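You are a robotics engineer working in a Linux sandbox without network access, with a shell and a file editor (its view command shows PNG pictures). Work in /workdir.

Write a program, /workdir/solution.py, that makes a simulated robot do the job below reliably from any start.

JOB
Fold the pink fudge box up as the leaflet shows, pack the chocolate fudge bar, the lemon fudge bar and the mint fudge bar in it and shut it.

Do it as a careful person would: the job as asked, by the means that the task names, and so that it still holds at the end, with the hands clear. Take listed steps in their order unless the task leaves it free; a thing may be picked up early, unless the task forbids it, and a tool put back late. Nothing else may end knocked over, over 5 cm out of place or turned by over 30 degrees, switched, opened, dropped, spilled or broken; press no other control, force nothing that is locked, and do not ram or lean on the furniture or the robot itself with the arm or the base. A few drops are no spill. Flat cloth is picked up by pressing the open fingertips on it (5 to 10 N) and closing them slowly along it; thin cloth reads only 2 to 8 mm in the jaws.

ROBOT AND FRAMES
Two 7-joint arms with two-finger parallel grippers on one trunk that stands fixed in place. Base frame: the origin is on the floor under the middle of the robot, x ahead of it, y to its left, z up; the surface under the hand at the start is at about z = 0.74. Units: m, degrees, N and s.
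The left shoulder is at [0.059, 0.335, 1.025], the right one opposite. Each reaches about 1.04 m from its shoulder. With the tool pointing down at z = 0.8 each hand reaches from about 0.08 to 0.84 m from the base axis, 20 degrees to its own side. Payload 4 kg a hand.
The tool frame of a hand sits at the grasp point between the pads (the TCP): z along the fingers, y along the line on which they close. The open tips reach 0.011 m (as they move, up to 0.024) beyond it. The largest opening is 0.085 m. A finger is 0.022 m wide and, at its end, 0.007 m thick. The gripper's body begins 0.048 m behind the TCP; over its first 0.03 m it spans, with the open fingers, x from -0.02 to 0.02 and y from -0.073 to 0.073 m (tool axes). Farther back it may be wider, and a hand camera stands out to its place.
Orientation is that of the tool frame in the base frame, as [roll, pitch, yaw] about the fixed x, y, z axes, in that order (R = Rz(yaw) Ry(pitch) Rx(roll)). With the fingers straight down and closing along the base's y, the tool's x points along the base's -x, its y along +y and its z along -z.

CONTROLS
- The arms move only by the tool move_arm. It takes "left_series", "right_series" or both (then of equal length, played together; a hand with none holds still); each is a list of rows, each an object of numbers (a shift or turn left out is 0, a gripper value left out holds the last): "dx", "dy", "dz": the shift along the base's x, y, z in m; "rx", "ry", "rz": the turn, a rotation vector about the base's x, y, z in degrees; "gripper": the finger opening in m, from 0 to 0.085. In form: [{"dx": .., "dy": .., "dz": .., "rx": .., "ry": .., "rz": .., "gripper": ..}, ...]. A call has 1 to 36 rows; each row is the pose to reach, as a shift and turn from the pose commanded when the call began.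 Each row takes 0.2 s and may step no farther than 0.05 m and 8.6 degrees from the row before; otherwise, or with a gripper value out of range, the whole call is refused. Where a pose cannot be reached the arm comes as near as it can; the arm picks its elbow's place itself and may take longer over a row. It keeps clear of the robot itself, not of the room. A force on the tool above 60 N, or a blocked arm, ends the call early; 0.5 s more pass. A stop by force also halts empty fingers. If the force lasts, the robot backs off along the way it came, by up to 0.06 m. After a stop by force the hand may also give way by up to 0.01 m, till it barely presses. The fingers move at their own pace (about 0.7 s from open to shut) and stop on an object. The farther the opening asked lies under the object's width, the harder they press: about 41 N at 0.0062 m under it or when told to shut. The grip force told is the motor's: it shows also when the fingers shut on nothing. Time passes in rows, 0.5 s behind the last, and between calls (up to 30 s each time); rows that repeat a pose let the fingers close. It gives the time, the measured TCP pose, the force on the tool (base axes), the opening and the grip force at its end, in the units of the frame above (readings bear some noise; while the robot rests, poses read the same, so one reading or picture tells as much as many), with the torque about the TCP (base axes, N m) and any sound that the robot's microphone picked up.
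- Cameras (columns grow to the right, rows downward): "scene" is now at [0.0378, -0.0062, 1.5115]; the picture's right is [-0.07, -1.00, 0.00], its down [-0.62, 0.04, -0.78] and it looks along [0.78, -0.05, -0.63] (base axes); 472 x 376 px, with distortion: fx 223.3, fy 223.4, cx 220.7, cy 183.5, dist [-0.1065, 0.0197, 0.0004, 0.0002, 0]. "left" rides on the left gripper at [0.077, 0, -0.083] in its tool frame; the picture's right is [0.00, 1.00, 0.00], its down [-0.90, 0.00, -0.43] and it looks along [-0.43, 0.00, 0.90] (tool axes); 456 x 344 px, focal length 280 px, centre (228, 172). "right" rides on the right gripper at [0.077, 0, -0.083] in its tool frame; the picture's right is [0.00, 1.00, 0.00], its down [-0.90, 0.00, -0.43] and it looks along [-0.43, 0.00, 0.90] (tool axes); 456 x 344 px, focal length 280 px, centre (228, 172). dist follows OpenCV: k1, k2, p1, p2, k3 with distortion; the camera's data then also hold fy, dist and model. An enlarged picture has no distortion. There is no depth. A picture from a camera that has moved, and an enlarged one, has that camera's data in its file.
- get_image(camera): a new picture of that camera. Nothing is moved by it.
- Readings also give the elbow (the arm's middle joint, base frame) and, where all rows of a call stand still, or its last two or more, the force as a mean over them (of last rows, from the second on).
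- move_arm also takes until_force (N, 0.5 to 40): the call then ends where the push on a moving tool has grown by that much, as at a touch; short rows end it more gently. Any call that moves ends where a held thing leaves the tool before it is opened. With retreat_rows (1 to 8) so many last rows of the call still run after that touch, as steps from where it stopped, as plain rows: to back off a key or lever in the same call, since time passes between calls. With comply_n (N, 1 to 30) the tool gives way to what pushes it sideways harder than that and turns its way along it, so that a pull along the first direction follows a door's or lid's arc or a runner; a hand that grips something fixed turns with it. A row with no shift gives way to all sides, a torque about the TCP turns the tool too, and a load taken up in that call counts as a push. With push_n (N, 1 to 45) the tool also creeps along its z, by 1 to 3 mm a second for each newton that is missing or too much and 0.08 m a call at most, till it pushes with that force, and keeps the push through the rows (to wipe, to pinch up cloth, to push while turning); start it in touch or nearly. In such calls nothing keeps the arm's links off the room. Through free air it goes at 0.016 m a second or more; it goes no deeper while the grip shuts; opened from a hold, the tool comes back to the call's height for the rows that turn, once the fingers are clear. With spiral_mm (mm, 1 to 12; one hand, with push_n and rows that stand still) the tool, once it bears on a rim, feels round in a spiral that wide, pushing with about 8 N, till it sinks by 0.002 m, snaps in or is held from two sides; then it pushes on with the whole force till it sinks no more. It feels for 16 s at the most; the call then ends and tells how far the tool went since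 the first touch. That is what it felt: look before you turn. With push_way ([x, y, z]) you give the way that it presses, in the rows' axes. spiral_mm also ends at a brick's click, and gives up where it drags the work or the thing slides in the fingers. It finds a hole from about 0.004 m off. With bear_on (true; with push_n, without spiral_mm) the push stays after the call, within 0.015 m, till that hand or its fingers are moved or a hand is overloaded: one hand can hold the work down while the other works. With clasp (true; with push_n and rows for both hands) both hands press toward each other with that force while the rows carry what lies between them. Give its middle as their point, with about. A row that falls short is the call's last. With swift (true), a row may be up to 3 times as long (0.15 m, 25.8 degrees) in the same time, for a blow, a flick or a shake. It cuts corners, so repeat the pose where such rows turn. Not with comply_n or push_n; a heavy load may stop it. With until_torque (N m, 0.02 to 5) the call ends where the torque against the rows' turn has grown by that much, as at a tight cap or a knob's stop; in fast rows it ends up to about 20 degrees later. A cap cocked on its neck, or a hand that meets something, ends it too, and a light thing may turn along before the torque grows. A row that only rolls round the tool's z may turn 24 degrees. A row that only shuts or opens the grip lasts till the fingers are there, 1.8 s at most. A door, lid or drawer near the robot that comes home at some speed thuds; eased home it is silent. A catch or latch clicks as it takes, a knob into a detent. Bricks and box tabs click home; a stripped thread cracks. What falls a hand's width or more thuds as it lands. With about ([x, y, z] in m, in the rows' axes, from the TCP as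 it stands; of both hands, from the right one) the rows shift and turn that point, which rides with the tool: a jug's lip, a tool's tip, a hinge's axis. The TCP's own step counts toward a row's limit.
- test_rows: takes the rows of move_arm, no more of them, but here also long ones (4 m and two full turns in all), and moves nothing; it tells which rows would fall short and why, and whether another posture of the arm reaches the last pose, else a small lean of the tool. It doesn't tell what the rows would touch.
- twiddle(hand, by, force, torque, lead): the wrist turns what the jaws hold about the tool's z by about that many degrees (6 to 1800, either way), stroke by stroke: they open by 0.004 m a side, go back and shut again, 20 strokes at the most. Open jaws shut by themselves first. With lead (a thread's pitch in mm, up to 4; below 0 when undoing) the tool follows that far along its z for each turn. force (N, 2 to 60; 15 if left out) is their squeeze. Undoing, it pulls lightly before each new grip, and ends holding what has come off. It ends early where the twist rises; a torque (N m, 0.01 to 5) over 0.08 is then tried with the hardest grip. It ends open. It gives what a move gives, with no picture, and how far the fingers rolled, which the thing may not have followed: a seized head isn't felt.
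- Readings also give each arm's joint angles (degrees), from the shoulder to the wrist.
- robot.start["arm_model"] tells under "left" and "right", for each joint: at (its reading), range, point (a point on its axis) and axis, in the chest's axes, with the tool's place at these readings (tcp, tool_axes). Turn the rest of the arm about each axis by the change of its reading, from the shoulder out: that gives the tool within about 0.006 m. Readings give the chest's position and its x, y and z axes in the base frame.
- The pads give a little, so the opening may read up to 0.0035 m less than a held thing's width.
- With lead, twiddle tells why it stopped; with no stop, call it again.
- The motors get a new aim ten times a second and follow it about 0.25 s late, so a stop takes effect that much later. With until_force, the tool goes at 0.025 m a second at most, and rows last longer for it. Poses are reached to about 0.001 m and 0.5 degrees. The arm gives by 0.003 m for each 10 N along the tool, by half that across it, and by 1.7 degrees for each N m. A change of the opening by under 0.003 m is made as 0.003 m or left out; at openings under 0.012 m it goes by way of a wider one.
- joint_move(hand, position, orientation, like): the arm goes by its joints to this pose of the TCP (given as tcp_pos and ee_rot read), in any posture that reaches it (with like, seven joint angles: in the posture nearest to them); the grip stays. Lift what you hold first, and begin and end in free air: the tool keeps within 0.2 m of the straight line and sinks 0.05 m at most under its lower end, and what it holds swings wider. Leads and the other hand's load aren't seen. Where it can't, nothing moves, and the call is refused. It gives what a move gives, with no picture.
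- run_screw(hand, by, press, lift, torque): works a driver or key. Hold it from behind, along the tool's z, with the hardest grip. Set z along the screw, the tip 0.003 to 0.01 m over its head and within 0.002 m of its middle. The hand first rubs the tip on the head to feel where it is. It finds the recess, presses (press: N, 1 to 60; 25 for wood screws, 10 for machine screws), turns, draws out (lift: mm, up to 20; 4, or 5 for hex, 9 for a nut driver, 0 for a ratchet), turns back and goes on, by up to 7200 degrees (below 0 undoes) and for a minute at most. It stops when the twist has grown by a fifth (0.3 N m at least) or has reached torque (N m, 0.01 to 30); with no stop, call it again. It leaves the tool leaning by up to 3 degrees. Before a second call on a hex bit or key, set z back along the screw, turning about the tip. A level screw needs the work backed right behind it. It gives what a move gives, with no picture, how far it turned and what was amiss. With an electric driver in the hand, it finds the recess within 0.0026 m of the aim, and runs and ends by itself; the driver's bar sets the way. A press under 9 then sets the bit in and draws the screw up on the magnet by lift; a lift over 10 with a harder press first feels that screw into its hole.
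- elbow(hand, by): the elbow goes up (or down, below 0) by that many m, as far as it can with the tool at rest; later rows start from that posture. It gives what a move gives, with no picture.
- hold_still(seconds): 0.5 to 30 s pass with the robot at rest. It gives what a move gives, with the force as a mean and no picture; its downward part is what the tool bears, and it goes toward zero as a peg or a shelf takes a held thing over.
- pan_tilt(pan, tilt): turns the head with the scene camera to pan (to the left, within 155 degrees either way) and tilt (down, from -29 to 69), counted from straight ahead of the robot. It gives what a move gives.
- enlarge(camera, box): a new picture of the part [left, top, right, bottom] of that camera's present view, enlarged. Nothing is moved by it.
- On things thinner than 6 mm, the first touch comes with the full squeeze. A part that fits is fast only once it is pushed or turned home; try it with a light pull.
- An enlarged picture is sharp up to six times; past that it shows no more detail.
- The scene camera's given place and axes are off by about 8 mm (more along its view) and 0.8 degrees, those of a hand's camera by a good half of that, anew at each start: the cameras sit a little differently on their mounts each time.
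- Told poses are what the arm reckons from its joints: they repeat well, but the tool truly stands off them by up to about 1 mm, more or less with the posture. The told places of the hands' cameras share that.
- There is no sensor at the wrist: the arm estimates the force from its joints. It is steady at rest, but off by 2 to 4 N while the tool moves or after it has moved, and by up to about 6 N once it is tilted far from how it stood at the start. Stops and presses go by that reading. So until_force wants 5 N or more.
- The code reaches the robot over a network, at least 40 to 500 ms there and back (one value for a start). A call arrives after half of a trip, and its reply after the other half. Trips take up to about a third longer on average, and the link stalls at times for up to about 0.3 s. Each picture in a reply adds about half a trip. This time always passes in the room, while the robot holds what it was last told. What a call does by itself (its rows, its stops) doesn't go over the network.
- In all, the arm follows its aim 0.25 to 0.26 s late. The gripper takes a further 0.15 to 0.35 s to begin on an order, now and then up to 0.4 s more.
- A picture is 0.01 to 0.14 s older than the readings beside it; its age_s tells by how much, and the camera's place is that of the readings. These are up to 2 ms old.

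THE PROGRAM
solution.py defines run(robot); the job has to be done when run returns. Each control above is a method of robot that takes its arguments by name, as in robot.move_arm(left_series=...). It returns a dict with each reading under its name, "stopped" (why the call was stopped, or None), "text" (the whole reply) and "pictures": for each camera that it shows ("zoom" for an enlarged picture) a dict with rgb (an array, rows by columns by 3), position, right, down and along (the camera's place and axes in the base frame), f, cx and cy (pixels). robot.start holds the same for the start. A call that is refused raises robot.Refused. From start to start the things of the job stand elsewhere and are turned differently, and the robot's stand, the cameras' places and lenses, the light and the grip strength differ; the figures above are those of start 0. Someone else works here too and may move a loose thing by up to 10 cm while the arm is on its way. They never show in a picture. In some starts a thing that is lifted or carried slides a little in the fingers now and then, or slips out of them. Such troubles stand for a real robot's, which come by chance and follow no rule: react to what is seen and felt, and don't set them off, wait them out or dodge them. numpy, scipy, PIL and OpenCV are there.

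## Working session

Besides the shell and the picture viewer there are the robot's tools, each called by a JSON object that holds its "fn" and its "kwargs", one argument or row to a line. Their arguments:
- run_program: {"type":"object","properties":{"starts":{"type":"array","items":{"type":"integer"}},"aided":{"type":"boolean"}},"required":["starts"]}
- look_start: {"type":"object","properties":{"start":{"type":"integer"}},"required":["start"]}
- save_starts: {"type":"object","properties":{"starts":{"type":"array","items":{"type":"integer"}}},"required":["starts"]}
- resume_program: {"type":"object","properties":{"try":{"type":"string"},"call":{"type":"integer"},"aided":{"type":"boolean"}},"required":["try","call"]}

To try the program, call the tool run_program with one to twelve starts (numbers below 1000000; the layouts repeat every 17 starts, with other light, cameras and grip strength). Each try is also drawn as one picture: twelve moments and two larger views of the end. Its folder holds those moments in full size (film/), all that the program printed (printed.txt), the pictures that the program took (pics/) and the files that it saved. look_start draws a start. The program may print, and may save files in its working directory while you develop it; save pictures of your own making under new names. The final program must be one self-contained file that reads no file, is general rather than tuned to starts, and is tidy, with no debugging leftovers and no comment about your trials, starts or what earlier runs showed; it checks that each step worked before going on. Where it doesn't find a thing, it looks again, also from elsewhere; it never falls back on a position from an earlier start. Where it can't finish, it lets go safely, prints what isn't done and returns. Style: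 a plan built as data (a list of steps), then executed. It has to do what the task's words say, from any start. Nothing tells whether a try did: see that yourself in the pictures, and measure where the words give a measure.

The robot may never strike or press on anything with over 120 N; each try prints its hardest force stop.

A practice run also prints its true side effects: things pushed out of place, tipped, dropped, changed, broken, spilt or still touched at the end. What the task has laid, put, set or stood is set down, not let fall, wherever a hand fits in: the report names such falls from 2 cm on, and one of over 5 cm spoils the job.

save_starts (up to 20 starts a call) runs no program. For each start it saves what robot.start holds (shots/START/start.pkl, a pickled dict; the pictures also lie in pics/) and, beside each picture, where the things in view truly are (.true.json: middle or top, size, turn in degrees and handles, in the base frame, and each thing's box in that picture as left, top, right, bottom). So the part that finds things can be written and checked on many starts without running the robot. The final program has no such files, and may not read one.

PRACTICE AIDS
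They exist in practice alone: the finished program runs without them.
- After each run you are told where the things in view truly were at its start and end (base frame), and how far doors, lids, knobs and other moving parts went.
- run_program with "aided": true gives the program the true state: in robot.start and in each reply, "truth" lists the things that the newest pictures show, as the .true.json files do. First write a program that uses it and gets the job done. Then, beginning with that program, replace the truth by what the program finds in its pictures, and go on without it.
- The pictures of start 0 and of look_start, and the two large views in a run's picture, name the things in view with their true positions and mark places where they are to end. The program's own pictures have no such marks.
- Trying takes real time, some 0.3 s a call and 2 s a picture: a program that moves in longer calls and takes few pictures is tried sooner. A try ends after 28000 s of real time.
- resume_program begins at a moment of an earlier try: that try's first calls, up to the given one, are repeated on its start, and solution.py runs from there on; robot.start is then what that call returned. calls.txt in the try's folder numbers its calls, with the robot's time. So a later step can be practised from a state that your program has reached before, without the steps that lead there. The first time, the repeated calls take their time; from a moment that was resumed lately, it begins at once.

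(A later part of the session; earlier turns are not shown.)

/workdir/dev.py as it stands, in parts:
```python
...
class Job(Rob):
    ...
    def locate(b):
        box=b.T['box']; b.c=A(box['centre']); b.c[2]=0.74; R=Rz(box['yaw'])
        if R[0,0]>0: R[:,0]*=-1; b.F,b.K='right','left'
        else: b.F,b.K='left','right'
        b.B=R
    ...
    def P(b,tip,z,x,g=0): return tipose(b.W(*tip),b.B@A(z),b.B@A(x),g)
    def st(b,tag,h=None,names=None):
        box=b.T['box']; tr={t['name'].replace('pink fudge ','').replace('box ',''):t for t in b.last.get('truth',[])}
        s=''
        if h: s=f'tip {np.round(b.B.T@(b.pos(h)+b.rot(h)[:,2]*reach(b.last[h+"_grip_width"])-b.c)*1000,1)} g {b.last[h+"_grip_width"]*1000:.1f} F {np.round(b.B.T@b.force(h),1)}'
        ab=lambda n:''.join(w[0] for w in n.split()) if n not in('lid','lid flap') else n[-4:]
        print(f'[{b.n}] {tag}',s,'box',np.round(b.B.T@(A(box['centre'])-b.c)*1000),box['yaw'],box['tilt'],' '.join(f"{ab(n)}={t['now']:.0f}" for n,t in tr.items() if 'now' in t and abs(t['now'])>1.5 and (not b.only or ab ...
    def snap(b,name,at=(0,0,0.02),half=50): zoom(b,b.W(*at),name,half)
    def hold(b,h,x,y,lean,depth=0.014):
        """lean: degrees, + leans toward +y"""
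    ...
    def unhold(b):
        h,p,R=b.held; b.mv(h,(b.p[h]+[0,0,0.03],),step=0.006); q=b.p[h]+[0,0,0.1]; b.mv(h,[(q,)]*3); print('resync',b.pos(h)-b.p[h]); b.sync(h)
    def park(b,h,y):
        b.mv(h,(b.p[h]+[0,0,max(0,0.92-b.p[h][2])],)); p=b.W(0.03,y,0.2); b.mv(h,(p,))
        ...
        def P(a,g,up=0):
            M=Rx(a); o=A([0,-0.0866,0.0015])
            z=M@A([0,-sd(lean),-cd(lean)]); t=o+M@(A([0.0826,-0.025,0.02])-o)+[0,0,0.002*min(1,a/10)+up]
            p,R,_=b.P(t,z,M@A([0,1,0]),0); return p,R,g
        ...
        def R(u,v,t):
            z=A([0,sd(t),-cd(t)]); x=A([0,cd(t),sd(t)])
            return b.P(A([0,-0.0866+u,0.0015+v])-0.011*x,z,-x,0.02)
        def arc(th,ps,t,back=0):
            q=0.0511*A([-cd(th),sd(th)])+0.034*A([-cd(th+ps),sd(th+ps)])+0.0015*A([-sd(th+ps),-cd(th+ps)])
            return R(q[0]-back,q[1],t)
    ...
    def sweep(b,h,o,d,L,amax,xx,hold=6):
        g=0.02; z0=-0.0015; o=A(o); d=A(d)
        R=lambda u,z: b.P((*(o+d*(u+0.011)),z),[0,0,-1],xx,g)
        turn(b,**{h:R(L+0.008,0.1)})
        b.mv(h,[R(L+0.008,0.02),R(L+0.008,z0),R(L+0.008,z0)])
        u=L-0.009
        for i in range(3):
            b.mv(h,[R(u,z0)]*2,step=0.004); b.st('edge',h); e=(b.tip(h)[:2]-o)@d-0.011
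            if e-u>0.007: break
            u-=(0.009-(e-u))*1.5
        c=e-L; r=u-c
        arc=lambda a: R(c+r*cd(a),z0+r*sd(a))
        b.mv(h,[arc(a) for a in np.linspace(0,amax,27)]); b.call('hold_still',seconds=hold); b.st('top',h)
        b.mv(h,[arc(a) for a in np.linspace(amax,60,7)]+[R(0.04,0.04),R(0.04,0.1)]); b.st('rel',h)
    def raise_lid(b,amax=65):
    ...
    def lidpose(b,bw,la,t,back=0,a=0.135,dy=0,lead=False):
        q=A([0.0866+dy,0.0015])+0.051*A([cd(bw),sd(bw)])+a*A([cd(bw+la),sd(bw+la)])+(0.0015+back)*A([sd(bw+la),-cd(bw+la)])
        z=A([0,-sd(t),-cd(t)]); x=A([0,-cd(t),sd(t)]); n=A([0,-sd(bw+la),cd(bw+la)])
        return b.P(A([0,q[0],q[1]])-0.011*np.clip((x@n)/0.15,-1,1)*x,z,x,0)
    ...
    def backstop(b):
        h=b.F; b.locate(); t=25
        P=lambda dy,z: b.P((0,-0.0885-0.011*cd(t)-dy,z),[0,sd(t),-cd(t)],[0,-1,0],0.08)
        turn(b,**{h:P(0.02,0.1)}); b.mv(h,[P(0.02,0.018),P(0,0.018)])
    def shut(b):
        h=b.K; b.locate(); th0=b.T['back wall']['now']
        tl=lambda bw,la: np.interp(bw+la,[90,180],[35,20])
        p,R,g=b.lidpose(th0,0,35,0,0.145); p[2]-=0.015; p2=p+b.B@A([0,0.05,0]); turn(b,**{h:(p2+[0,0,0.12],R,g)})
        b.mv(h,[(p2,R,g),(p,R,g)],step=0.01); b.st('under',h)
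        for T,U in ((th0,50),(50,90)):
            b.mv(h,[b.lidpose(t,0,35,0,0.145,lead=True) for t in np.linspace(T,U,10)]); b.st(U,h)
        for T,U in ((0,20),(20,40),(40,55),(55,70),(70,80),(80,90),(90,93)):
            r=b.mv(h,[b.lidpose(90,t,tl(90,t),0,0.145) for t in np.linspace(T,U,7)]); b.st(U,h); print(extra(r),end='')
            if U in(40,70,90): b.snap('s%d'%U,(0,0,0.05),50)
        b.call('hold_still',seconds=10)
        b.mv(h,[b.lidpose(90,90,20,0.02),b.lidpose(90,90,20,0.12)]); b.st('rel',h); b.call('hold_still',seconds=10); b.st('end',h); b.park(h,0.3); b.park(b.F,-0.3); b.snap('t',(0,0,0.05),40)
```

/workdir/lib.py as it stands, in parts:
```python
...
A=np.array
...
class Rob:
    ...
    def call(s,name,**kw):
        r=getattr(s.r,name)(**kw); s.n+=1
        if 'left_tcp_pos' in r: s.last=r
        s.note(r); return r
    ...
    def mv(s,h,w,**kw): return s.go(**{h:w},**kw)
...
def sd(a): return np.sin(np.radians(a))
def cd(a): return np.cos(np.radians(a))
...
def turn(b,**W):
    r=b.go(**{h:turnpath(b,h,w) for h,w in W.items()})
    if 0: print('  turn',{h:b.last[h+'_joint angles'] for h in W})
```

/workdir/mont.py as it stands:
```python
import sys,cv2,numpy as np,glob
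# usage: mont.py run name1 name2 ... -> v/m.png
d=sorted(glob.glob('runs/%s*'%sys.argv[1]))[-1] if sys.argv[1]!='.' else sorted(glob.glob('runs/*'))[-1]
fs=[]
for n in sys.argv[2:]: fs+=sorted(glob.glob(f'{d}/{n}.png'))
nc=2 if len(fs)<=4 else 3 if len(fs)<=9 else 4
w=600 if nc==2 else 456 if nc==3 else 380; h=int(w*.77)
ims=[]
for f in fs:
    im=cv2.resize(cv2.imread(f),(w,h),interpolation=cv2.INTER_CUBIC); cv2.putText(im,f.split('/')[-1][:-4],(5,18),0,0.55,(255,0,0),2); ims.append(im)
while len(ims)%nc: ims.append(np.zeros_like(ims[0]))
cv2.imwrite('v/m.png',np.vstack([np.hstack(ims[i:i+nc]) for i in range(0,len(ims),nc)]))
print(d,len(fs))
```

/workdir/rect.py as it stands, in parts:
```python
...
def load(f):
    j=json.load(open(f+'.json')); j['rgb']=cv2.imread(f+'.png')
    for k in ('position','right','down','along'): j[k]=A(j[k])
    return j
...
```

View /workdir/v/leaf.png

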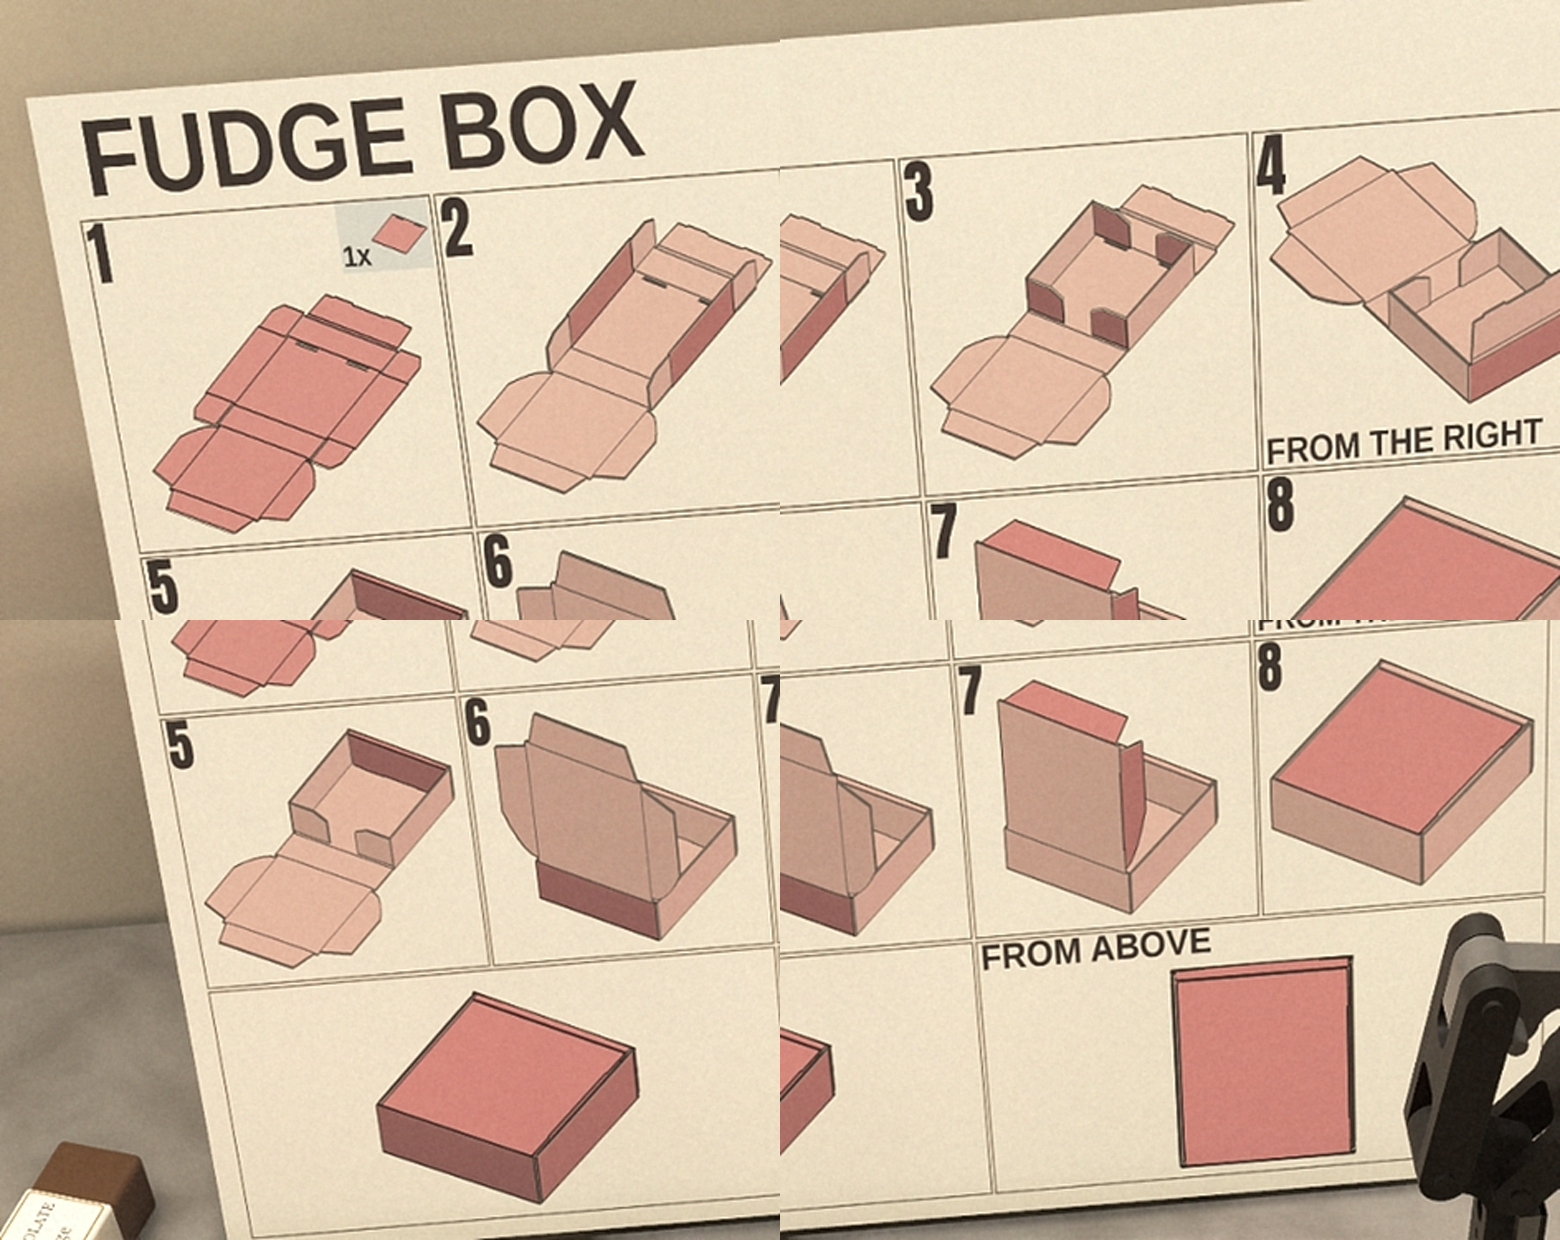

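View /workdir/v/m.png

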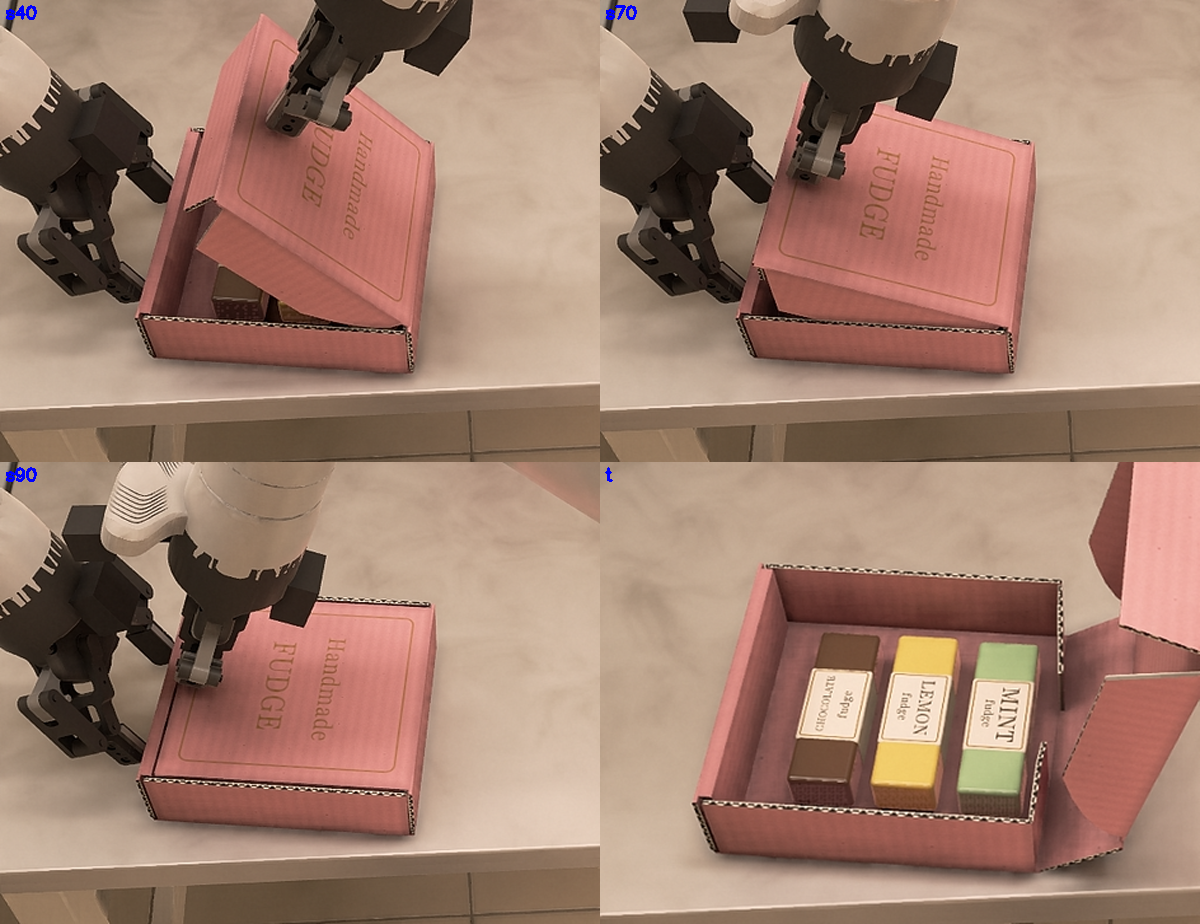

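```bash
cd /workdir; python3 - <<'E'
import json,glob
f=sorted(glob.glob('shots/16/pics/*scene*.true.json'))[0]
d=json.load(open(f))
for t in (d if isinstance(d,list) else d.get('things',d)): print(t)
E
cat runs/042_start16/pics/282_zoom.json | head -30; ls runs/042_start16/film
```

```text
{'name': 'pink fudge box', 'centre': [0.571, -0.003, 0.741], 'size': [0.163, 0.173, 0.003], 'yaw': 173.0, 'tilt': 0, 'foot_top_z': [0.74, 0.743], 'box': [189, 176, 235, 210]}
{'name': 'chocolate fudge bar', 'centre': [0.808, 0.163, 0.753], 'size': [0.105, 0.034, 0.026], 'yaw': -80.0, 'tilt': 0, 'foot_top_z': [0.74, 0.766], 'box': [166, 146, 188, 158]}
{'name': 'pink fudge box inside', 'top': [0.571, -0.005, 0.743], 'size': [0.136, 0.136], 'yaw': 173.0}
{'name': 'lemon fudge bar', 'centre': [0.806, 0.007, 0.753], 'size': [0.105, 0.034, 0.026], 'yaw': -93.0, 'tilt': 0, 'foot_top_z': [0.74, 0.766], 'box': [198, 146, 221, 155]}
{'name': 'mint fudge bar', 'centre': [0.805, -0.129, 0.753], 'size': [0.105, 0.034, 0.026], 'yaw': -101.0, 'tilt': 0, 'foot_top_z': [0.74, 0.766], 'box': [227, 145, 248, 155]}
{'name': 'pink fudge box inner wall', 'centre': [0.593, 0.165, 0.741], 'handles': [[0.595, 0.182, 0.741]], 'moves': 'turns', 'axis': [0.99, -0.13, 0.0], 'pivot': [0.59, 0.14, 0.741], 'now': -0.0, 'shut_open': [90.0, 0.0], 'box': [163, 175, 182, 205]}
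{'name': 'pink fudge box wall top', 'centre': [0.589, 0.137, 0.741], 'moves': 'turns', 'axis': [0.99, -0.13, 0.0], 'pivot': [0.589, 0.134, 0.741], 'now': -0.0, 'shut_open': [90.0, 0.0], 'box': [175, 176, 183, 205]}
{'name': 'pink fudge box right front ear', 'centre': [0.479, 0.123, 0.741], 'handles': [[0.487, 0.145, 0.741]], 'moves': 'turns', 'axis': [0.99, -0.13, 0.0], 'pivot': [0.475, 0.094, 0.741], 'now': -0.0, 'shut_open': [90.0, 0.0], 'box': [173, 206, 190, 218]}
{'name': 'pink fudge box front wall', 'centre': [0.586, 0.109, 0.741], 'moves': 'turns', 'axis': [0.99, -0.13, 0.0], 'pivot': [0.582, 0.083, 0.741], 'now': -0.0, 'shut_open': [90.0, 0.0], 'box': [176, 175, 195, 207]}
{'name': 'letter o tile', 'centre': [0.678, 0.493, 0.753], 'size': [0.018, 0.027, 0.026], 'yaw': -81.0, 'tilt': 0, 'foot_top_z': [0.74, 0.765], 'box': [99, 172, 105, 180]}
{'name': 'pink fudge box right lid wing', 'centre': [0.446, -0.211, 0.741], 'handles': [[0.43, -0.221, 0.741]], 'moves': 'turns', 'axis': [0.13, 0.99, 0.0], 'pivot': [0.466, -0.21, 0.741], 'now': 0.0, 'shut_open': [90.0, 0.0], 'box': [247, 210, 286, 222]}
{'name': 'pink fudge box right back ear', 'centre': [0.451, -0.1, 0.741], 'handles': [[0.452, -0.122, 0.741]], 'moves': 'turns', 'axis': [-0.99, 0.13, 0.0], 'pivot': [0.453, -0.071, 0.741], 'now': 0.0, 'shut_open': [90.0, 0.0], 'box': [232, 210, 246, 222]}
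{'name': 'pink fudge box left front ear', 'centre': [0.692, 0.095, 0.741], 'handles': [[0.685, 0.119, 0.741]], 'moves': 'turns', 'axis': [0.99, -0.13, 0.0], 'pivot': [0.689, 0.066, 0.741], 'now': -0.0, 'shut_open': [90.0, 0.0], 'box': [183, 167, 197, 176]}
{'name': 'pink fudge box lid', 'centre': [0.543, -0.22, 0.741], 'moves': 'turns', 'axis': [-0.99, 0.13, 0.0], 'pivot': [0.553, -0.139, 0.741], 'now': 0.0, 'shut_open': [90.0, 0.0], 'box': [245, 180, 288, 213]}
{'name': 'letter t tile', 'centre': [0.743, 0.493, 0.753], 'size': [0.018, 0.027, 0.026], 'yaw': -81.0, 'tilt': 0, 'foot_top_z': [0.74, 0.766], 'box': [103, 162, 109, 169]}
{'name': 'pink fudge box back wall', 'centre': [0.557, -0.114, 0.741], 'moves': 'turns', 'axis': [-0.99, 0.13, 0.0], 'pivot': [0.56, -0.089, 0.741], 'now': -0.0, 'shut_open': [90.0, 0.0], 'box': [233, 178, 246, 211]}
{"position": [0.0259, -0.0034, 1.4917], "right": [-0.0418, -0.9991, 0.0], "down": [-0.7826, 0.0328, -0.6216], "along": [0.6211, -0.026, -0.7833], "f": 1285.2, "cx": 405.3, "cy": 155.8, "age_s": 0.103}00_295s.png
01_313s.png
02_352s.png
03_373s.png
04_395s.png
05_446s.png
06_470s.png
07_508s.png
08_539s.png
09_570s.png
10_633s.png
11_636s.png
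```

```bash
cd /workdir; cat runs/041_start16/solution.py; cat runs/037_start16/solution.py runs/038_start16/solution.py; sed -n '156,162p' runs/041_start16/calls.txt
python3 - <<'E'
import re
s=open('/workdir/dev.py').read()
s=s.replace("b.call('hold_still',seconds=10); b.st('end',h); b.park(h,0.3); b.park(b.F,-0.3); b.snap('t',(0,0,0.05),40)","b.call('hold_still',seconds=10); b.st('end',h); b.call('hold_still',seconds=30); b.st('end',h); b.snap('t',(0,0,0.05),50)")
s=s.replace("b.mv(h,[arc(a) for a in np.linspace(amax,60,7)]+[R(0.04,0.04),R(0.04,0.1)]); b.st('rel',h)","b.mv(h,[arc(a) for a in np.linspace(amax,amax*0.45,7)]+[R(0.05,0.04),R(0.05,0.1)]); b.st('rel',h)")
open('/workdir/dev.py','w').write(s)
E
cat > solution.py <<'E'
import sys
sys.path.insert(0,'/workdir')
from dev import *
def run(robot):
    b=Job(robot); b.only=('bw','lid','flap','rlw','llw','rsw','lsw','rs','ls')
    b.hold(b.F,0,0.21,-35); b.st('held')
    b.locate(); b.sweep(b.K,(-0.077,0.25),(-1,0),0.042,112,[1,0,0],3)
    b.locate(); b.sweep(b.K,(0.077,0.25),(1,0),0.042,112,[1,0,0],3)
    b.locate(); b.sweep(b.K,(0,0.3004),(0,1),0.042,170,[0,1,0])
    b.unhold(); b.park(b.F,-0.3); b.st('free')
    b.raise_lid()
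    b.backstop(); b.shut()
E
```

```text
import sys
sys.path.insert(0,'/workdir')
from dev import *
def run(robot):
    b=Job(robot); b.only=('bw','lid','flap','rlw','llw')
    b.shift(0.03,-0.09); b.park(b.F,-0.3)
    b.pitch_back(); b.park(b.K,0.35); b.pic('scene')
    for n,y in(('chocolate',-0.032),('lemon',0.012),('mint',0.056)): b.pack(n+' fudge bar',y); b.pic('scene')
    b.snap('p',(0,0,0.02),40)
    b.hold(b.F,0,0.21,-35); b.st('held')
    b.locate(); b.sweep(b.K,(0.077,0.25),(1,0),0.042,155,[1,0,0])
    b.locate(); b.sweep(b.K,(-0.077,0.25),(-1,0),0.042,150,[1,0,0])
    b.locate(); b.sweep(b.K,(0,0.3004),(0,1),0.042,175,[0,1,0])
    b.unhold(); b.park(b.F,-0.2); b.park(b.K,0.35); b.snap('a',(0,0.1,0.02),60); b.st('free')
    b.backstop(); b.shut()
import sys
sys.path.insert(0,'/workdir')
from dev import *
def run(robot):
    b=Job(robot); b.held=(b.K,0,0); b.only=('fw','wt','iw','rs','ls','bw'); h=b.F
    def w(ps,a):
        q=A([0.0067,0.0511])+a*A([sd(ps),cd(ps)])+0.0015*A([-cd(ps),sd(ps)])
        return b.vee((-0.0015,q[1]),0,q[0]+0.0015)
    b.mv(h,[w(145,0.041),w(150,0.043),w(155,0.044),w(155,0.044)]); b.st('155',h)
    for i,g in enumerate((0.024,0.020,0.016,0.012,0.008,0.0)):
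        p=b.vee((-0.0015,0.012+0.003*(i+1)),0,max(g,0.0095))
        r=b.mv(h,[(p[0],p[1],None),(p[0],p[1],g),(p[0],p[1],g)]); b.st(g,h); print(extra(r))
    b.snap('g2',(0,-0.1,0.02))
    p=b.vee((-0.0015,0.012),0,0.0095); r=b.mv(h,[(p[0],p[1],None)]*3,step=0.004); b.st('down',h); print(extra(r))
    r=b.mv(h,[(None,None,0.012)]*3); b.st('open',h); print(extra(r))
    b.mv(h,[(None,None,0.04)]*3); b.mv(h,(b.p[h]+[0,0,0.1],)); b.st('rel',h); b.snap('h',(0,-0.1,0.02))
import sys
sys.path.insert(0,'/workdir')
from dev import *
def run(robot):
    b=Job(robot); b.held=(b.K,0,0); b.only=('fw','wt','iw','rs','ls','bw'); h=b.F
    P=lambda z: b.P((0,-0.082,z),[0,0,-1],[1,0,0],0)
    b.mv(h,[P(0.1),P(0.1),P(0.06)])
    for z in (0.05,0.045,0.04,0.035):
        r=b.mv(h,[P(z)]*3,step=0.004); b.st(z,h); print(extra(r),[k for k in r if 'sound' in k])
    b.call('hold_still',seconds=8)
    b.mv(h,[P(0.06),P(0.1)]); b.st('rel',h); b.unhold(); b.park(b.K,0.2); b.park(b.F,-0.3); b.snap('h',(0,-0.05,0.02),35); b.st('end')
156 413.2 s move_arm
157 413.3 s get_image
158 413.5 s enlarge
159 419.8 s move_arm
160 421.4 s move_arm
161 423.7 s move_arm
162 429.9 s move_arm
```

{"fn": "resume_program", "kwargs": {
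  "try": "runs/041_start16",
  "call": 158,
  "aided": true
}}

```text
start 16: the program ran to its end; ended at 610 s after 53 calls; force stops 0; side effects: none; picture: runs/043_start16/film.png
truly, at the start (base frame, m): pink fudge box middle [0.571, -0.003, 0.741], turned 173.0 degrees; chocolate fudge bar middle [0.808, 0.163, 0.753], turned -80.0 degrees; pink fudge box inside top [0.571, -0.005, 0.743], turned 173.0 degrees; lemon fudge bar middle [0.806, 0.007, 0.753], turned -93.0 degrees; mint fudge bar middle [0.805, -0.129, 0.753], turned -101.0 degrees; pink fudge box inner wall middle [0.593, 0.165, 0.741], turned to -0.0 degrees (shut 90.0, open 0.0); pink fudge box wall top middle [0.589, 0.137, 0.741], turned to -0.0 degrees (shut 90.0, open 0.0); pink fudge box right front ear middle [0.479, 0.123, 0.741], turned to -0.0 degrees (shut 90.0, open 0.0); pink fudge box front wall middle [0.586, 0.109, 0.741], turned to -0.0 degrees (shut 90.0, open 0.0); letter o tile middle [0.678, 0.493, 0.753], turned -81.0 degrees; pink fudge box right lid wing middle [0.446, -0.211, 0.741], turned to 0.0 degrees (shut 90.0, open 0.0); pink fudge box right back ear middle [0.451, -0.1, 0.741], turned to 0.0 degrees (shut 90.0, open 0.0); pink fudge box left front ear middle [0.692, 0.095, 0.741], turned to -0.0 degrees (shut 90.0, open 0.0); pink fudge box lid middle [0.543, -0.22, 0.741], turned to 0.0 degrees (shut 90.0, open 0.0); letter t tile middle [0.743, 0.493, 0.753], turned -81.0 degrees; pink fudge box back wall middle [0.557, -0.114, 0.741], turned to -0.0 degrees (shut 90.0, open 0.0)
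truly, at the end (base frame, m): pink fudge box middle [0.562, 0.087, 0.741], turned 172.0 degrees; chocolate fudge bar middle [0.569, 0.12, 0.756], turned -9.0 degrees; pink fudge box inside top [0.562, 0.085, 0.743], turned 172.0 degrees; lemon fudge bar middle [0.563, 0.075, 0.756], turned 172.0 degrees; mint fudge bar middle [0.555, 0.032, 0.756], turned 172.0 degrees; pink fudge box front wall middle [0.574, 0.173, 0.767], turned to 89.4 degrees (shut 90.0, open 0.0); pink fudge box inner wall middle [0.573, 0.166, 0.767], turned to 89.6 degrees (shut 90.0, open 0.0); pink fudge box wall top middle [0.574, 0.169, 0.793], turned to 89.6 degrees (shut 90.0, open 0.0); pink fudge box lid flap middle [0.552, 0.017, 0.932], turned to 101.8 degrees (shut 90.0, open 0.0); pink fudge box right side middle [0.481, 0.098, 0.767], turned to 89.1 degrees (shut 90.0, open 0.0); pink fudge box left side middle [0.643, 0.075, 0.767], turned to 89.2 degrees (shut 90.0, open 0.0); pink fudge box lid middle [0.547, -0.017, 0.86], turned to 52.5 degrees (shut 90.0, open 0.0); pink fudge box right back ear middle [0.498, 0.012, 0.767], turned to 90.6 degrees (shut 90.0, open 0.0); pink fudge box left lid wing middle [0.643, -0.031, 0.863], turned to -1.8 degrees (shut 90.0, open 0.0); pink fudge box right lid wing middle [0.452, -0.004, 0.863], turned to -2.0 degrees (shut 90.0, open 0.0); pink fudge box back wall middle [0.548, -0.016, 0.761], turned to 48.5 degrees (shut 90.0, open 0.0)
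truly, parts that move: pink fudge box inner wall turns from 90 (shut) to 0 (open) degrees: -0 at the start, -0 to 89.6 on the way, 89.6 at the end; pink fudge box wall top turns from 90 (shut) to 0 (open) degrees: -0 at the start, -0 to 92.1 on the way, 89.6 at the end; pink fudge box right front ear turns from 90 (shut) to 0 (open) degrees: -0 at the start, -0 to 89.6 on the way, 89.6 at the end; pink fudge box front wall turns from 90 (shut) to 0 (open) degrees: -0 at the start, -0 to 89.4 on the way, 89.4 at the end; pink fudge box right lid wing turns from 90 (shut) to 0 (open) degrees: 0 at the start, -18.6 to 106.2 on the way, -2 at the end; pink fudge box right back ear turns from 90 (shut) to 0 (open) degrees: 0 at the start, 0 to 90.6 on the way, 90.6 at the end; pink fudge box left front ear turns from 90 (shut) to 0 (open) degrees: -0 at the start, -0 to 89.6 on the way, 89.6 at the end; pink fudge box lid turns from 90 (shut) to 0 (open) degrees: 0 at the start, -1.1 to 89.3 on the way, 52.5 at the end
 box [-3.  2.  1.] 173.0 0 rlw=106 llw=60 rs=90 ls=89
[17] rel tip [137.7 250.4 100.1] g 19.9 F [ 1.1  1.5 -0.5] box [-3.  2.  1.] 173.0 0 rlw=59 llw=60 rs=90 ls=89
[20] edge tip [ -0.8 354.3   0.4] g 20.3 F [ 4.7 16.   7.1] box [0. 0. 1.] 173.0 0 rlw=59 llw=60 rs=90
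[22] top tip [ -0.3 281.4   7.4] g 20.3 F [2.3 5.3 5.5] box [0. 0. 1.] 173.0 0 flap=172 rlw=59 llw=60 rs=90 ls=89
[23] rel tip [  0.3 360.8 100.2] g 19.9 F [ 1.6  1.7 -1.2] box [0. 0. 1.] 173.0 0 rlw=59 llw=60 flap=102 rs=90 ls=89
resync [-0.0001 -0.0003 -0.024 ]
[27] free  box [ 1. -1.  1.] 172.0 0 flap=102 llw=60 rlw=59
[29] grip tip [ 77.4 234.3  22.2] g 2.7 F [ 4.3 -0.4  2.3] box [-2.  2.  1.] 172.0 0 rlw=89 flap=102 llw=60 rs=90
[31] top tip [ 79.  132.8 143.6] g 2.7 F [-2.4  3.2 -0.7] box [-1. -1.  3.] 170.0 1 rlw=88 lid=7 flap=102 bw=57 llw=60 rs=90 ls=89
[32] rel tip [ 78.8 214.2 182.9] g 40.2 F [ 1.9  2.4 -0.3] box [-1.  2.  1.] 172.0 0 rlw=60 flap=102 llw=60 bw=13
[36] under tip [ -0.2 286.2  22.3] g 0.0 F [ 4.8  2.  -1.2] box [0. 0. 1.] 172.0 0 flap=102 llw=60 rlw=59 rs=90 ls=89
[37] 50 tip [ -0.4 222.3 144.7] g 0.0 F [ 3.4  2.1 -2. ] box [0. 0. 1.] 172.0 0 flap=102 lid=5 llw=60 rlw=59 rs=90 ls=89
[38] 90 tip [ -0.2  96.6 191.2] g 0.0 F [ 3.8  2.4 -1.1] box [0. 0. 1.] 172.0 0 flap=102 lid=9 llw=60 rlw=59 rs=90 ls=89
[39] 20 tip [ -0.2  47.8 184.4] g 0.0 F [3.9 3.3 0. ] box [0. 0. 1.] 172.0 0 flap=102 lid=19 llw=60 rlw=59 rs=90 ls=89
[40] 40 tip [  0.1   4.1 159.7] g 0.0 F [ 2.6  0.6 -0.4] box [0. 0. 1.] 172.0 0 flap=102 lid=39 llw=60 rlw=59 rs=90 ls=89
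[42] 55 tip [ -1.  -21.6 135.2] g 0.0 F [4.7 3.5 2.2] box [ 0. -1.  1.] 172.0 0 flap=102 lid=53 llw=39 rlw=39 rs=89 ls=89
[43] 70 tip [ -0.1 -53.3 106.8] g 0.0 F [1.6 2.7 0.5] box [ 0. -2.  1.] 172.0 0 flap=102 lid=68 llw=16 rlw=16 rs=89 ls=89
[45] 80 tip [ -0.7 -66.6  84.1] g 0.0 F [2.1 2.4 1.5] box [ 0. -1.  1.] 172.0 0 flap=102 lid=79 llw=2 rlw=2 ls=89 rs=89
[46] 90 tip [ -0.6 -69.2  59.4] g 0.0 F [1.  2.1 1.8] box [ 0. -1.  1.] 172.0 0 flap=102 lid=89 ls=89 llw=-17 rs=89 rlw=-17
[48] 93 tip [ -0.9 -69.6  57.5] g 0.0 F [2.5 2.4 4.7] box [ 0. -1.  1.] 172.0 0 flap=102 lid=89 ls=89 rs=89 llw=-18 rlw=-18
[50] rel tip [ -0.4 -59.2 178.6] g 0.0 F [ 2.6  0.9 -0.7] box [ 0. -1.  1.] 172.0 0 flap=102 rs=89 ls=89 lid=52
[51] end tip [ -0.2 -59.3 178.2] g 0.0 F [ 2.4  1.3 -0.8] box [ 0. -1.  1.] 172.0 0 flap=102 rs=89 ls=89 lid=52
[52] end tip [ -0.2 -59.3 178.2] g 0.0 F [ 2.5  1.3 -0.7] box [ 0. -1.  1.] 172.0 0 flap=102 rs=89 ls=89 lid=52
```

```bash
cd /workdir
cat >> dev.py <<'E'
    def flappose(b,la,ps,t,back=0,d=0.022,dy=0):
        An=90+la+ps
        q=A([0.0866+dy,0.0525])+0.163*A([cd(90+la),sd(90+la)])+d*A([cd(An),sd(An)])+(0.0015+back)*A([sd(An),-cd(An)])
        z=A([0,sd(t),-cd(t)]); x=A([0,cd(t),sd(t)])
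        return b.P(A([0,q[0],q[1]])-0.011*x,z,-x,0.02)
    def shut2(b):
        h=b.K; b.locate(); th0=b.T['back wall']['now']; a=0.125
        p,R,g=b.lidpose(th0,0,35,0,0.145); p[2]-=0.015; p2=p+b.B@A([0,0.05,0]); turn(b,**{h:(p2+[0,0,0.12],R,g)})
        b.mv(h,[(p2,R,g),(p,R,g)],step=0.01); b.st('under',h)
        b.mv(h,[b.lidpose(t,0,35,0,np.interp(t,[th0,90],[0.145,a])) for t in np.linspace(th0,90,18)]); b.st(90,h)
        b.mv(h,[b.lidpose(90,t,35,0,a) for t in np.linspace(0,60,18)]); b.st(60,h)
        b.snap('s0',(0,0,0.06),50)
    def tuck(b):
        h=b.F; b.locate(); ps=b.T['lid flap']['now']; la=b.T['lid']['now']; a=0.125
        b.mv(h,(b.p[h]+b.B@A([0,-0.04,0.01]),)); turn(b,**{h:b.flappose(la,ps,25,0.04)})
        b.mv(h,[b.flappose(la,ps,25,0.005),b.flappose(la+2,ps+5,25),b.flappose(la+2,ps+5,25)],step=0.01); b.st('on',h); b.snap('s1',(0,0,0.06),50)
        t=25; P=lambda dy,z: b.P((0,0.0881+0.011*cd(t)+dy,z),[0,-sd(t),-cd(t)],[0,1,0],0.06)
        b.mv(b.K,[b.lidpose(90,60,35,0.03,a)]); turn(b,**{b.K:P(0.04,0.12)}); b.mv(b.K,[P(0.03,0.025),P(0,0.025),P(0,0.025)],step=0.02); b.st('behind',b.K); b.snap('s2',(0,0,0.06),50)
        b.mv(h,[b.flappose(62,p,np.interp(p,[60,110],[25,12]),dy=np.interp(p,[60,110],[0,0.006])) for p in np.linspace(ps+5,108,10)]*1); b.st('in',h); b.st('',b.K); b.snap('s3',(0,0,0.06),50)
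        b.mv(h,[b.flappose(l,108,12,dy=0.006) for l in np.linspace(62,79,8)]); b.st('down',h); b.st('',b.K); b.snap('s4',(0,0,0.06),50)
        b.mv(h,[b.flappose(79,108,12,0.012)],step=0.005); b.st('off',h)
        Q=lambda z: b.P((0,-0.055,z),[0,sd(12),-cd(12)],[0,-1,0],0.02)
        b.mv(h,[(b.p[h]+[0,0,0.04],),Q(0.095)]); b.st('over',h)
        b.mv(h,[Q(0.054),Q(0.054)],step=0.006); b.st('press',h); b.call('hold_still',seconds=10)
        b.mv(h,[Q(0.07),Q(0.15)]); b.st('rel',h); b.mv(b.K,[P(0.03,0.03),P(0.03,0.15)]); b.st('free')
        for i in range(2): b.call('hold_still',seconds=30); b.st('end',h)
        b.snap('t',(0,0,0.05),40)
E
cat > solution.py <<'E'
import sys
sys.path.insert(0,'/workdir')
from dev import *
def run(robot):
    b=Job(robot); b.only=('bw','lid','flap','rlw','llw')
    b.hold(b.F,0,0.21,-35); b.st('held')
    b.locate(); b.sweep(b.K,(-0.077,0.25),(-1,0),0.042,157,[1,0,0],5)
    b.locate(); b.sweep(b.K,(0.077,0.25),(1,0),0.042,157,[1,0,0],5)
    b.locate(); b.sweep(b.K,(0,0.3004),(0,1),0.042,105,[0,1,0],1)
    b.unhold(); b.park(b.F,-0.3); b.st('free')
    b.raise_lid()
    b.backstop(); b.shut2(); b.tuck()
E
```

```text
(no output)
```

{"fn": "resume_program", "kwargs": {
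  "try": "runs/041_start16",
  "call": 158,
  "aided": true
}}

```text
start 16: the program ran to its end; ended at 644 s after 60 calls; force stops 0; side effects: none; picture: runs/044_start16/film.png
truly, at the start (base frame, m): pink fudge box middle [0.571, -0.003, 0.741], turned 173.0 degrees; chocolate fudge bar middle [0.808, 0.163, 0.753], turned -80.0 degrees; pink fudge box inside top [0.571, -0.005, 0.743], turned 173.0 degrees; lemon fudge bar middle [0.806, 0.007, 0.753], turned -93.0 degrees; mint fudge bar middle [0.805, -0.129, 0.753], turned -101.0 degrees; pink fudge box inner wall middle [0.593, 0.165, 0.741], turned to -0.0 degrees (shut 90.0, open 0.0); pink fudge box wall top middle [0.589, 0.137, 0.741], turned to -0.0 degrees (shut 90.0, open 0.0); pink fudge box right front ear middle [0.479, 0.123, 0.741], turned to -0.0 degrees (shut 90.0, open 0.0); pink fudge box front wall middle [0.586, 0.109, 0.741], turned to -0.0 degrees (shut 90.0, open 0.0); letter o tile middle [0.678, 0.493, 0.753], turned -81.0 degrees; pink fudge box right lid wing middle [0.446, -0.211, 0.741], turned to 0.0 degrees (shut 90.0, open 0.0); pink fudge box right back ear middle [0.451, -0.1, 0.741], turned to 0.0 degrees (shut 90.0, open 0.0); pink fudge box left front ear middle [0.692, 0.095, 0.741], turned to -0.0 degrees (shut 90.0, open 0.0); pink fudge box lid middle [0.543, -0.22, 0.741], turned to 0.0 degrees (shut 90.0, open 0.0); letter t tile middle [0.743, 0.493, 0.753], turned -81.0 degrees; pink fudge box back wall middle [0.557, -0.114, 0.741], turned to -0.0 degrees (shut 90.0, open 0.0)
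truly, at the end (base frame, m): pink fudge box middle [0.56, 0.091, 0.741], turned 173.0 degrees; pink fudge box wall top middle [0.57, 0.174, 0.793], turned to 90.5 degrees (shut 90.0, open 0.0); pink fudge box lid middle [0.559, 0.084, 0.791], turned to 93.2 degrees (shut 90.0, open 0.0); pink fudge box lid flap middle [0.569, 0.166, 0.769], turned to 86.5 degrees (shut 90.0, open 0.0); pink fudge box inner wall middle [0.569, 0.17, 0.767], turned to 88.7 degrees (shut 90.0, open 0.0); pink fudge box front wall middle [0.57, 0.177, 0.767], turned to 89.4 degrees (shut 90.0, open 0.0); pink fudge box back wall middle [0.549, 0.004, 0.767], turned to 87.6 degrees (shut 90.0, open 0.0); pink fudge box right back ear middle [0.497, 0.015, 0.767], turned to 89.5 degrees (shut 90.0, open 0.0); pink fudge box right lid wing middle [0.483, 0.097, 0.771], turned to 89.7 degrees (shut 90.0, open 0.0); pink fudge box left lid wing middle [0.635, 0.078, 0.771], turned to 92.4 degrees (shut 90.0, open 0.0); pink fudge box right side middle [0.479, 0.101, 0.767], turned to 89.8 degrees (shut 90.0, open 0.0); pink fudge box left side middle [0.641, 0.081, 0.767], turned to 89.4 degrees (shut 90.0, open 0.0); cake pillar middle [0.53, -0.395, 0.767], turned -90.0 degrees; cake pillar middle [0.598, -0.395, 0.767], turned -90.0 degrees; letter o tile middle [0.678, 0.493, 0.753], turned -81.0 degrees; fudge box leaflet middle [0.949, 0.034, 0.873], turned -89.0 degrees
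truly, parts that move: pink fudge box inner wall turns from 90 (shut) to 0 (open) degrees: -0 at the start, -0 to 88.7 on the way, 88.7 at the end; pink fudge box wall top turns from 90 (shut) to 0 (open) degrees: -0 at the start, -0 to 90.6 on the way, 90.5 at the end; pink fudge box right front ear turns from 90 (shut) to 0 (open) degrees: -0 at the start, -0 to -0 on the way, -0 at the end; pink fudge box front wall turns from 90 (shut) to 0 (open) degrees: -0 at the start, -0 to 89.4 on the way, 89.4 at the end; pink fudge box right lid wing turns from 90 (shut) to 0 (open) degrees: 0 at the start, -0.4 to 158.7 on the way, 89.7 at the end; pink fudge box right back ear turns from 90 (shut) to 0 (open) degrees: 0 at the start, 0 to 90 on the way, 89.5 at the end; pink fudge box left front ear turns from 90 (shut) to 0 (open) degrees: -0 at the start, -0 to -0 on the way, -0 at the end; pink fudge box lid turns from 90 (shut) to 0 (open) degrees: 0 at the start, -1.1 to 93.2 on the way, 93.2 at the end
] 173.0 0 rlw=93 llw=94
[22] top tip [ -1.2 305.3  30.3] g 20.3 F [1.1 4.9 1.2] box [0. 0. 1.] 173.0 0 flap=104 rlw=93 llw=94
[23] rel tip [ -0.2 361.8 100.7] g 20.3 F [ 0.9  0.4 -0.9] box [0. 0. 1.] 173.0 0 rlw=93 llw=94 flap=56
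resync [ 0.      0.0005 -0.0246]
[27] free  box [ 2. -1.  1.] 173.0 0 flap=56 llw=94 rlw=93
[29] grip tip [ 78.6 235.2  20.2] g 2.7 F [ 3.6  0.9 -1. ] box [ 0. -1.  1.] 173.0 0 rlw=90 flap=56 llw=94
[31] top tip [ 78.  132.9 143.7] g 2.7 F [-1.   2.3 -1.4] box [-0. -5.  2.] 172.0 0 rlw=89 lid=6 flap=56 llw=94 bw=58
[32] rel tip [ 79.1 214.  184.1] g 40.2 F [ 1.   0.8 -1.1] box [ 1. -2.  1.] 173.0 0 rlw=90 flap=56 llw=94 bw=14
[36] under tip [  0.4 286.1  25.1] g 0.0 F [ 4.3  1.2 -1.6] box [0. 0. 1.] 173.0 0 flap=56 llw=94 rlw=90 bw=15
[37] 90 tip [ -0.1  96.9 171.2] g 0.0 F [ 4.3  1.8 -1.8] box [0. 0. 1.] 173.0 0 flap=56 lid=9 llw=94 rlw=90 bw=84
[38] 60 tip [ -0.6 -26.2 120.3] g 0.0 F [ 4.6  1.6 -1. ] box [0. 0. 1.] 173.0 0 lid=59 flap=56 llw=94 rlw=90 bw=90
[42] on tip [  0.  -86.1 116. ] g 20.3 F [-1.5 -1.4  0.2] box [0. 0. 1.] 173.0 0 flap=62 lid=61 llw=94 rlw=90 bw=90
[46] behind tip [-0.5 98.5 25.7] g 60.5 F [3.3 0.5 0.3] box [0. 0. 1.] 173.0 0 bw=90 flap=62 lid=61 llw=94 rlw=90
[48] in tip [  0.  -69.6 106. ] g 20.3 F [ 1.  -5.3  0.3] box [-1. -0.  1.] 173.0 0 bw=84 flap=104 lid=68 rlw=90 llw=94
[48]  tip [ -0.7 100.5  25.4] g 60.5 F [ 3.5  4.  -0.3] box [-1. -0.  1.] 173.0 0 bw=84 flap=104 lid=68 rlw=90 llw=94
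[50] down tip [ -0.  -79.5  60. ] g 20.3 F [-1.3 -5.   1.6] box [-1. -0.  1.] 173.0 0 bw=86 flap=109 lid=82 rlw=90 llw=92
[50]  tip [-0.7 99.5 25.4] g 60.5 F [ 3.1  3.1 -0.2] box [-1. -0.  1.] 173.0 0 bw=86 flap=109 lid=82 rlw=90 llw=92
[52] off tip [  0.8 -95.   57.6] g 20.3 F [ 0.  -1.8  0.2] box [-1. -1.  1.] 173.0 0 bw=87 flap=92 lid=82 llw=92 rlw=90
[53] over tip [  0.7 -55.1  95.7] g 20.3 F [-0.4 -3.   0. ] box [-1. -1.  1.] 173.0 0 bw=87 flap=92 lid=82 rlw=90 llw=92
[54] press tip [  0.4 -55.2  54.6] g 20.3 F [-0.4 -2.6  0.9] box [-1. -1.  1.] 173.0 0 bw=88 flap=87 lid=93 rlw=90 llw=92
[56] rel tip [ -0.1 -55.  150.5] g 20.3 F [-1.2 -2.5 -0.4] box [-1. -1.  1.] 173.0 0 bw=88 lid=93 llw=92 rlw=90 flap=86
[57] free  box [-1. -1.  1.] 173.0 0 lid=93 flap=86 bw=88 rlw=90 llw=92
[58] end tip [  0.4 -55.2 150.3] g 20.3 F [-1.7 -2.  -0.8] box [-1. -1.  1.] 173.0 0 lid=93 flap=86 bw=88 rlw=90 llw=92
[59] end tip [  0.4 -55.2 150.3] g 20.3 F [-1.5 -1.8 -0.7] box [-1. -1.  1.] 173.0 0 lid=93 flap=86 bw=88 rlw=90 llw=92
```

```bash
cd /workdir
python3 mont.py . s0 s1 s2 s3 s4 t
```

```text
runs/044_start16 6
```

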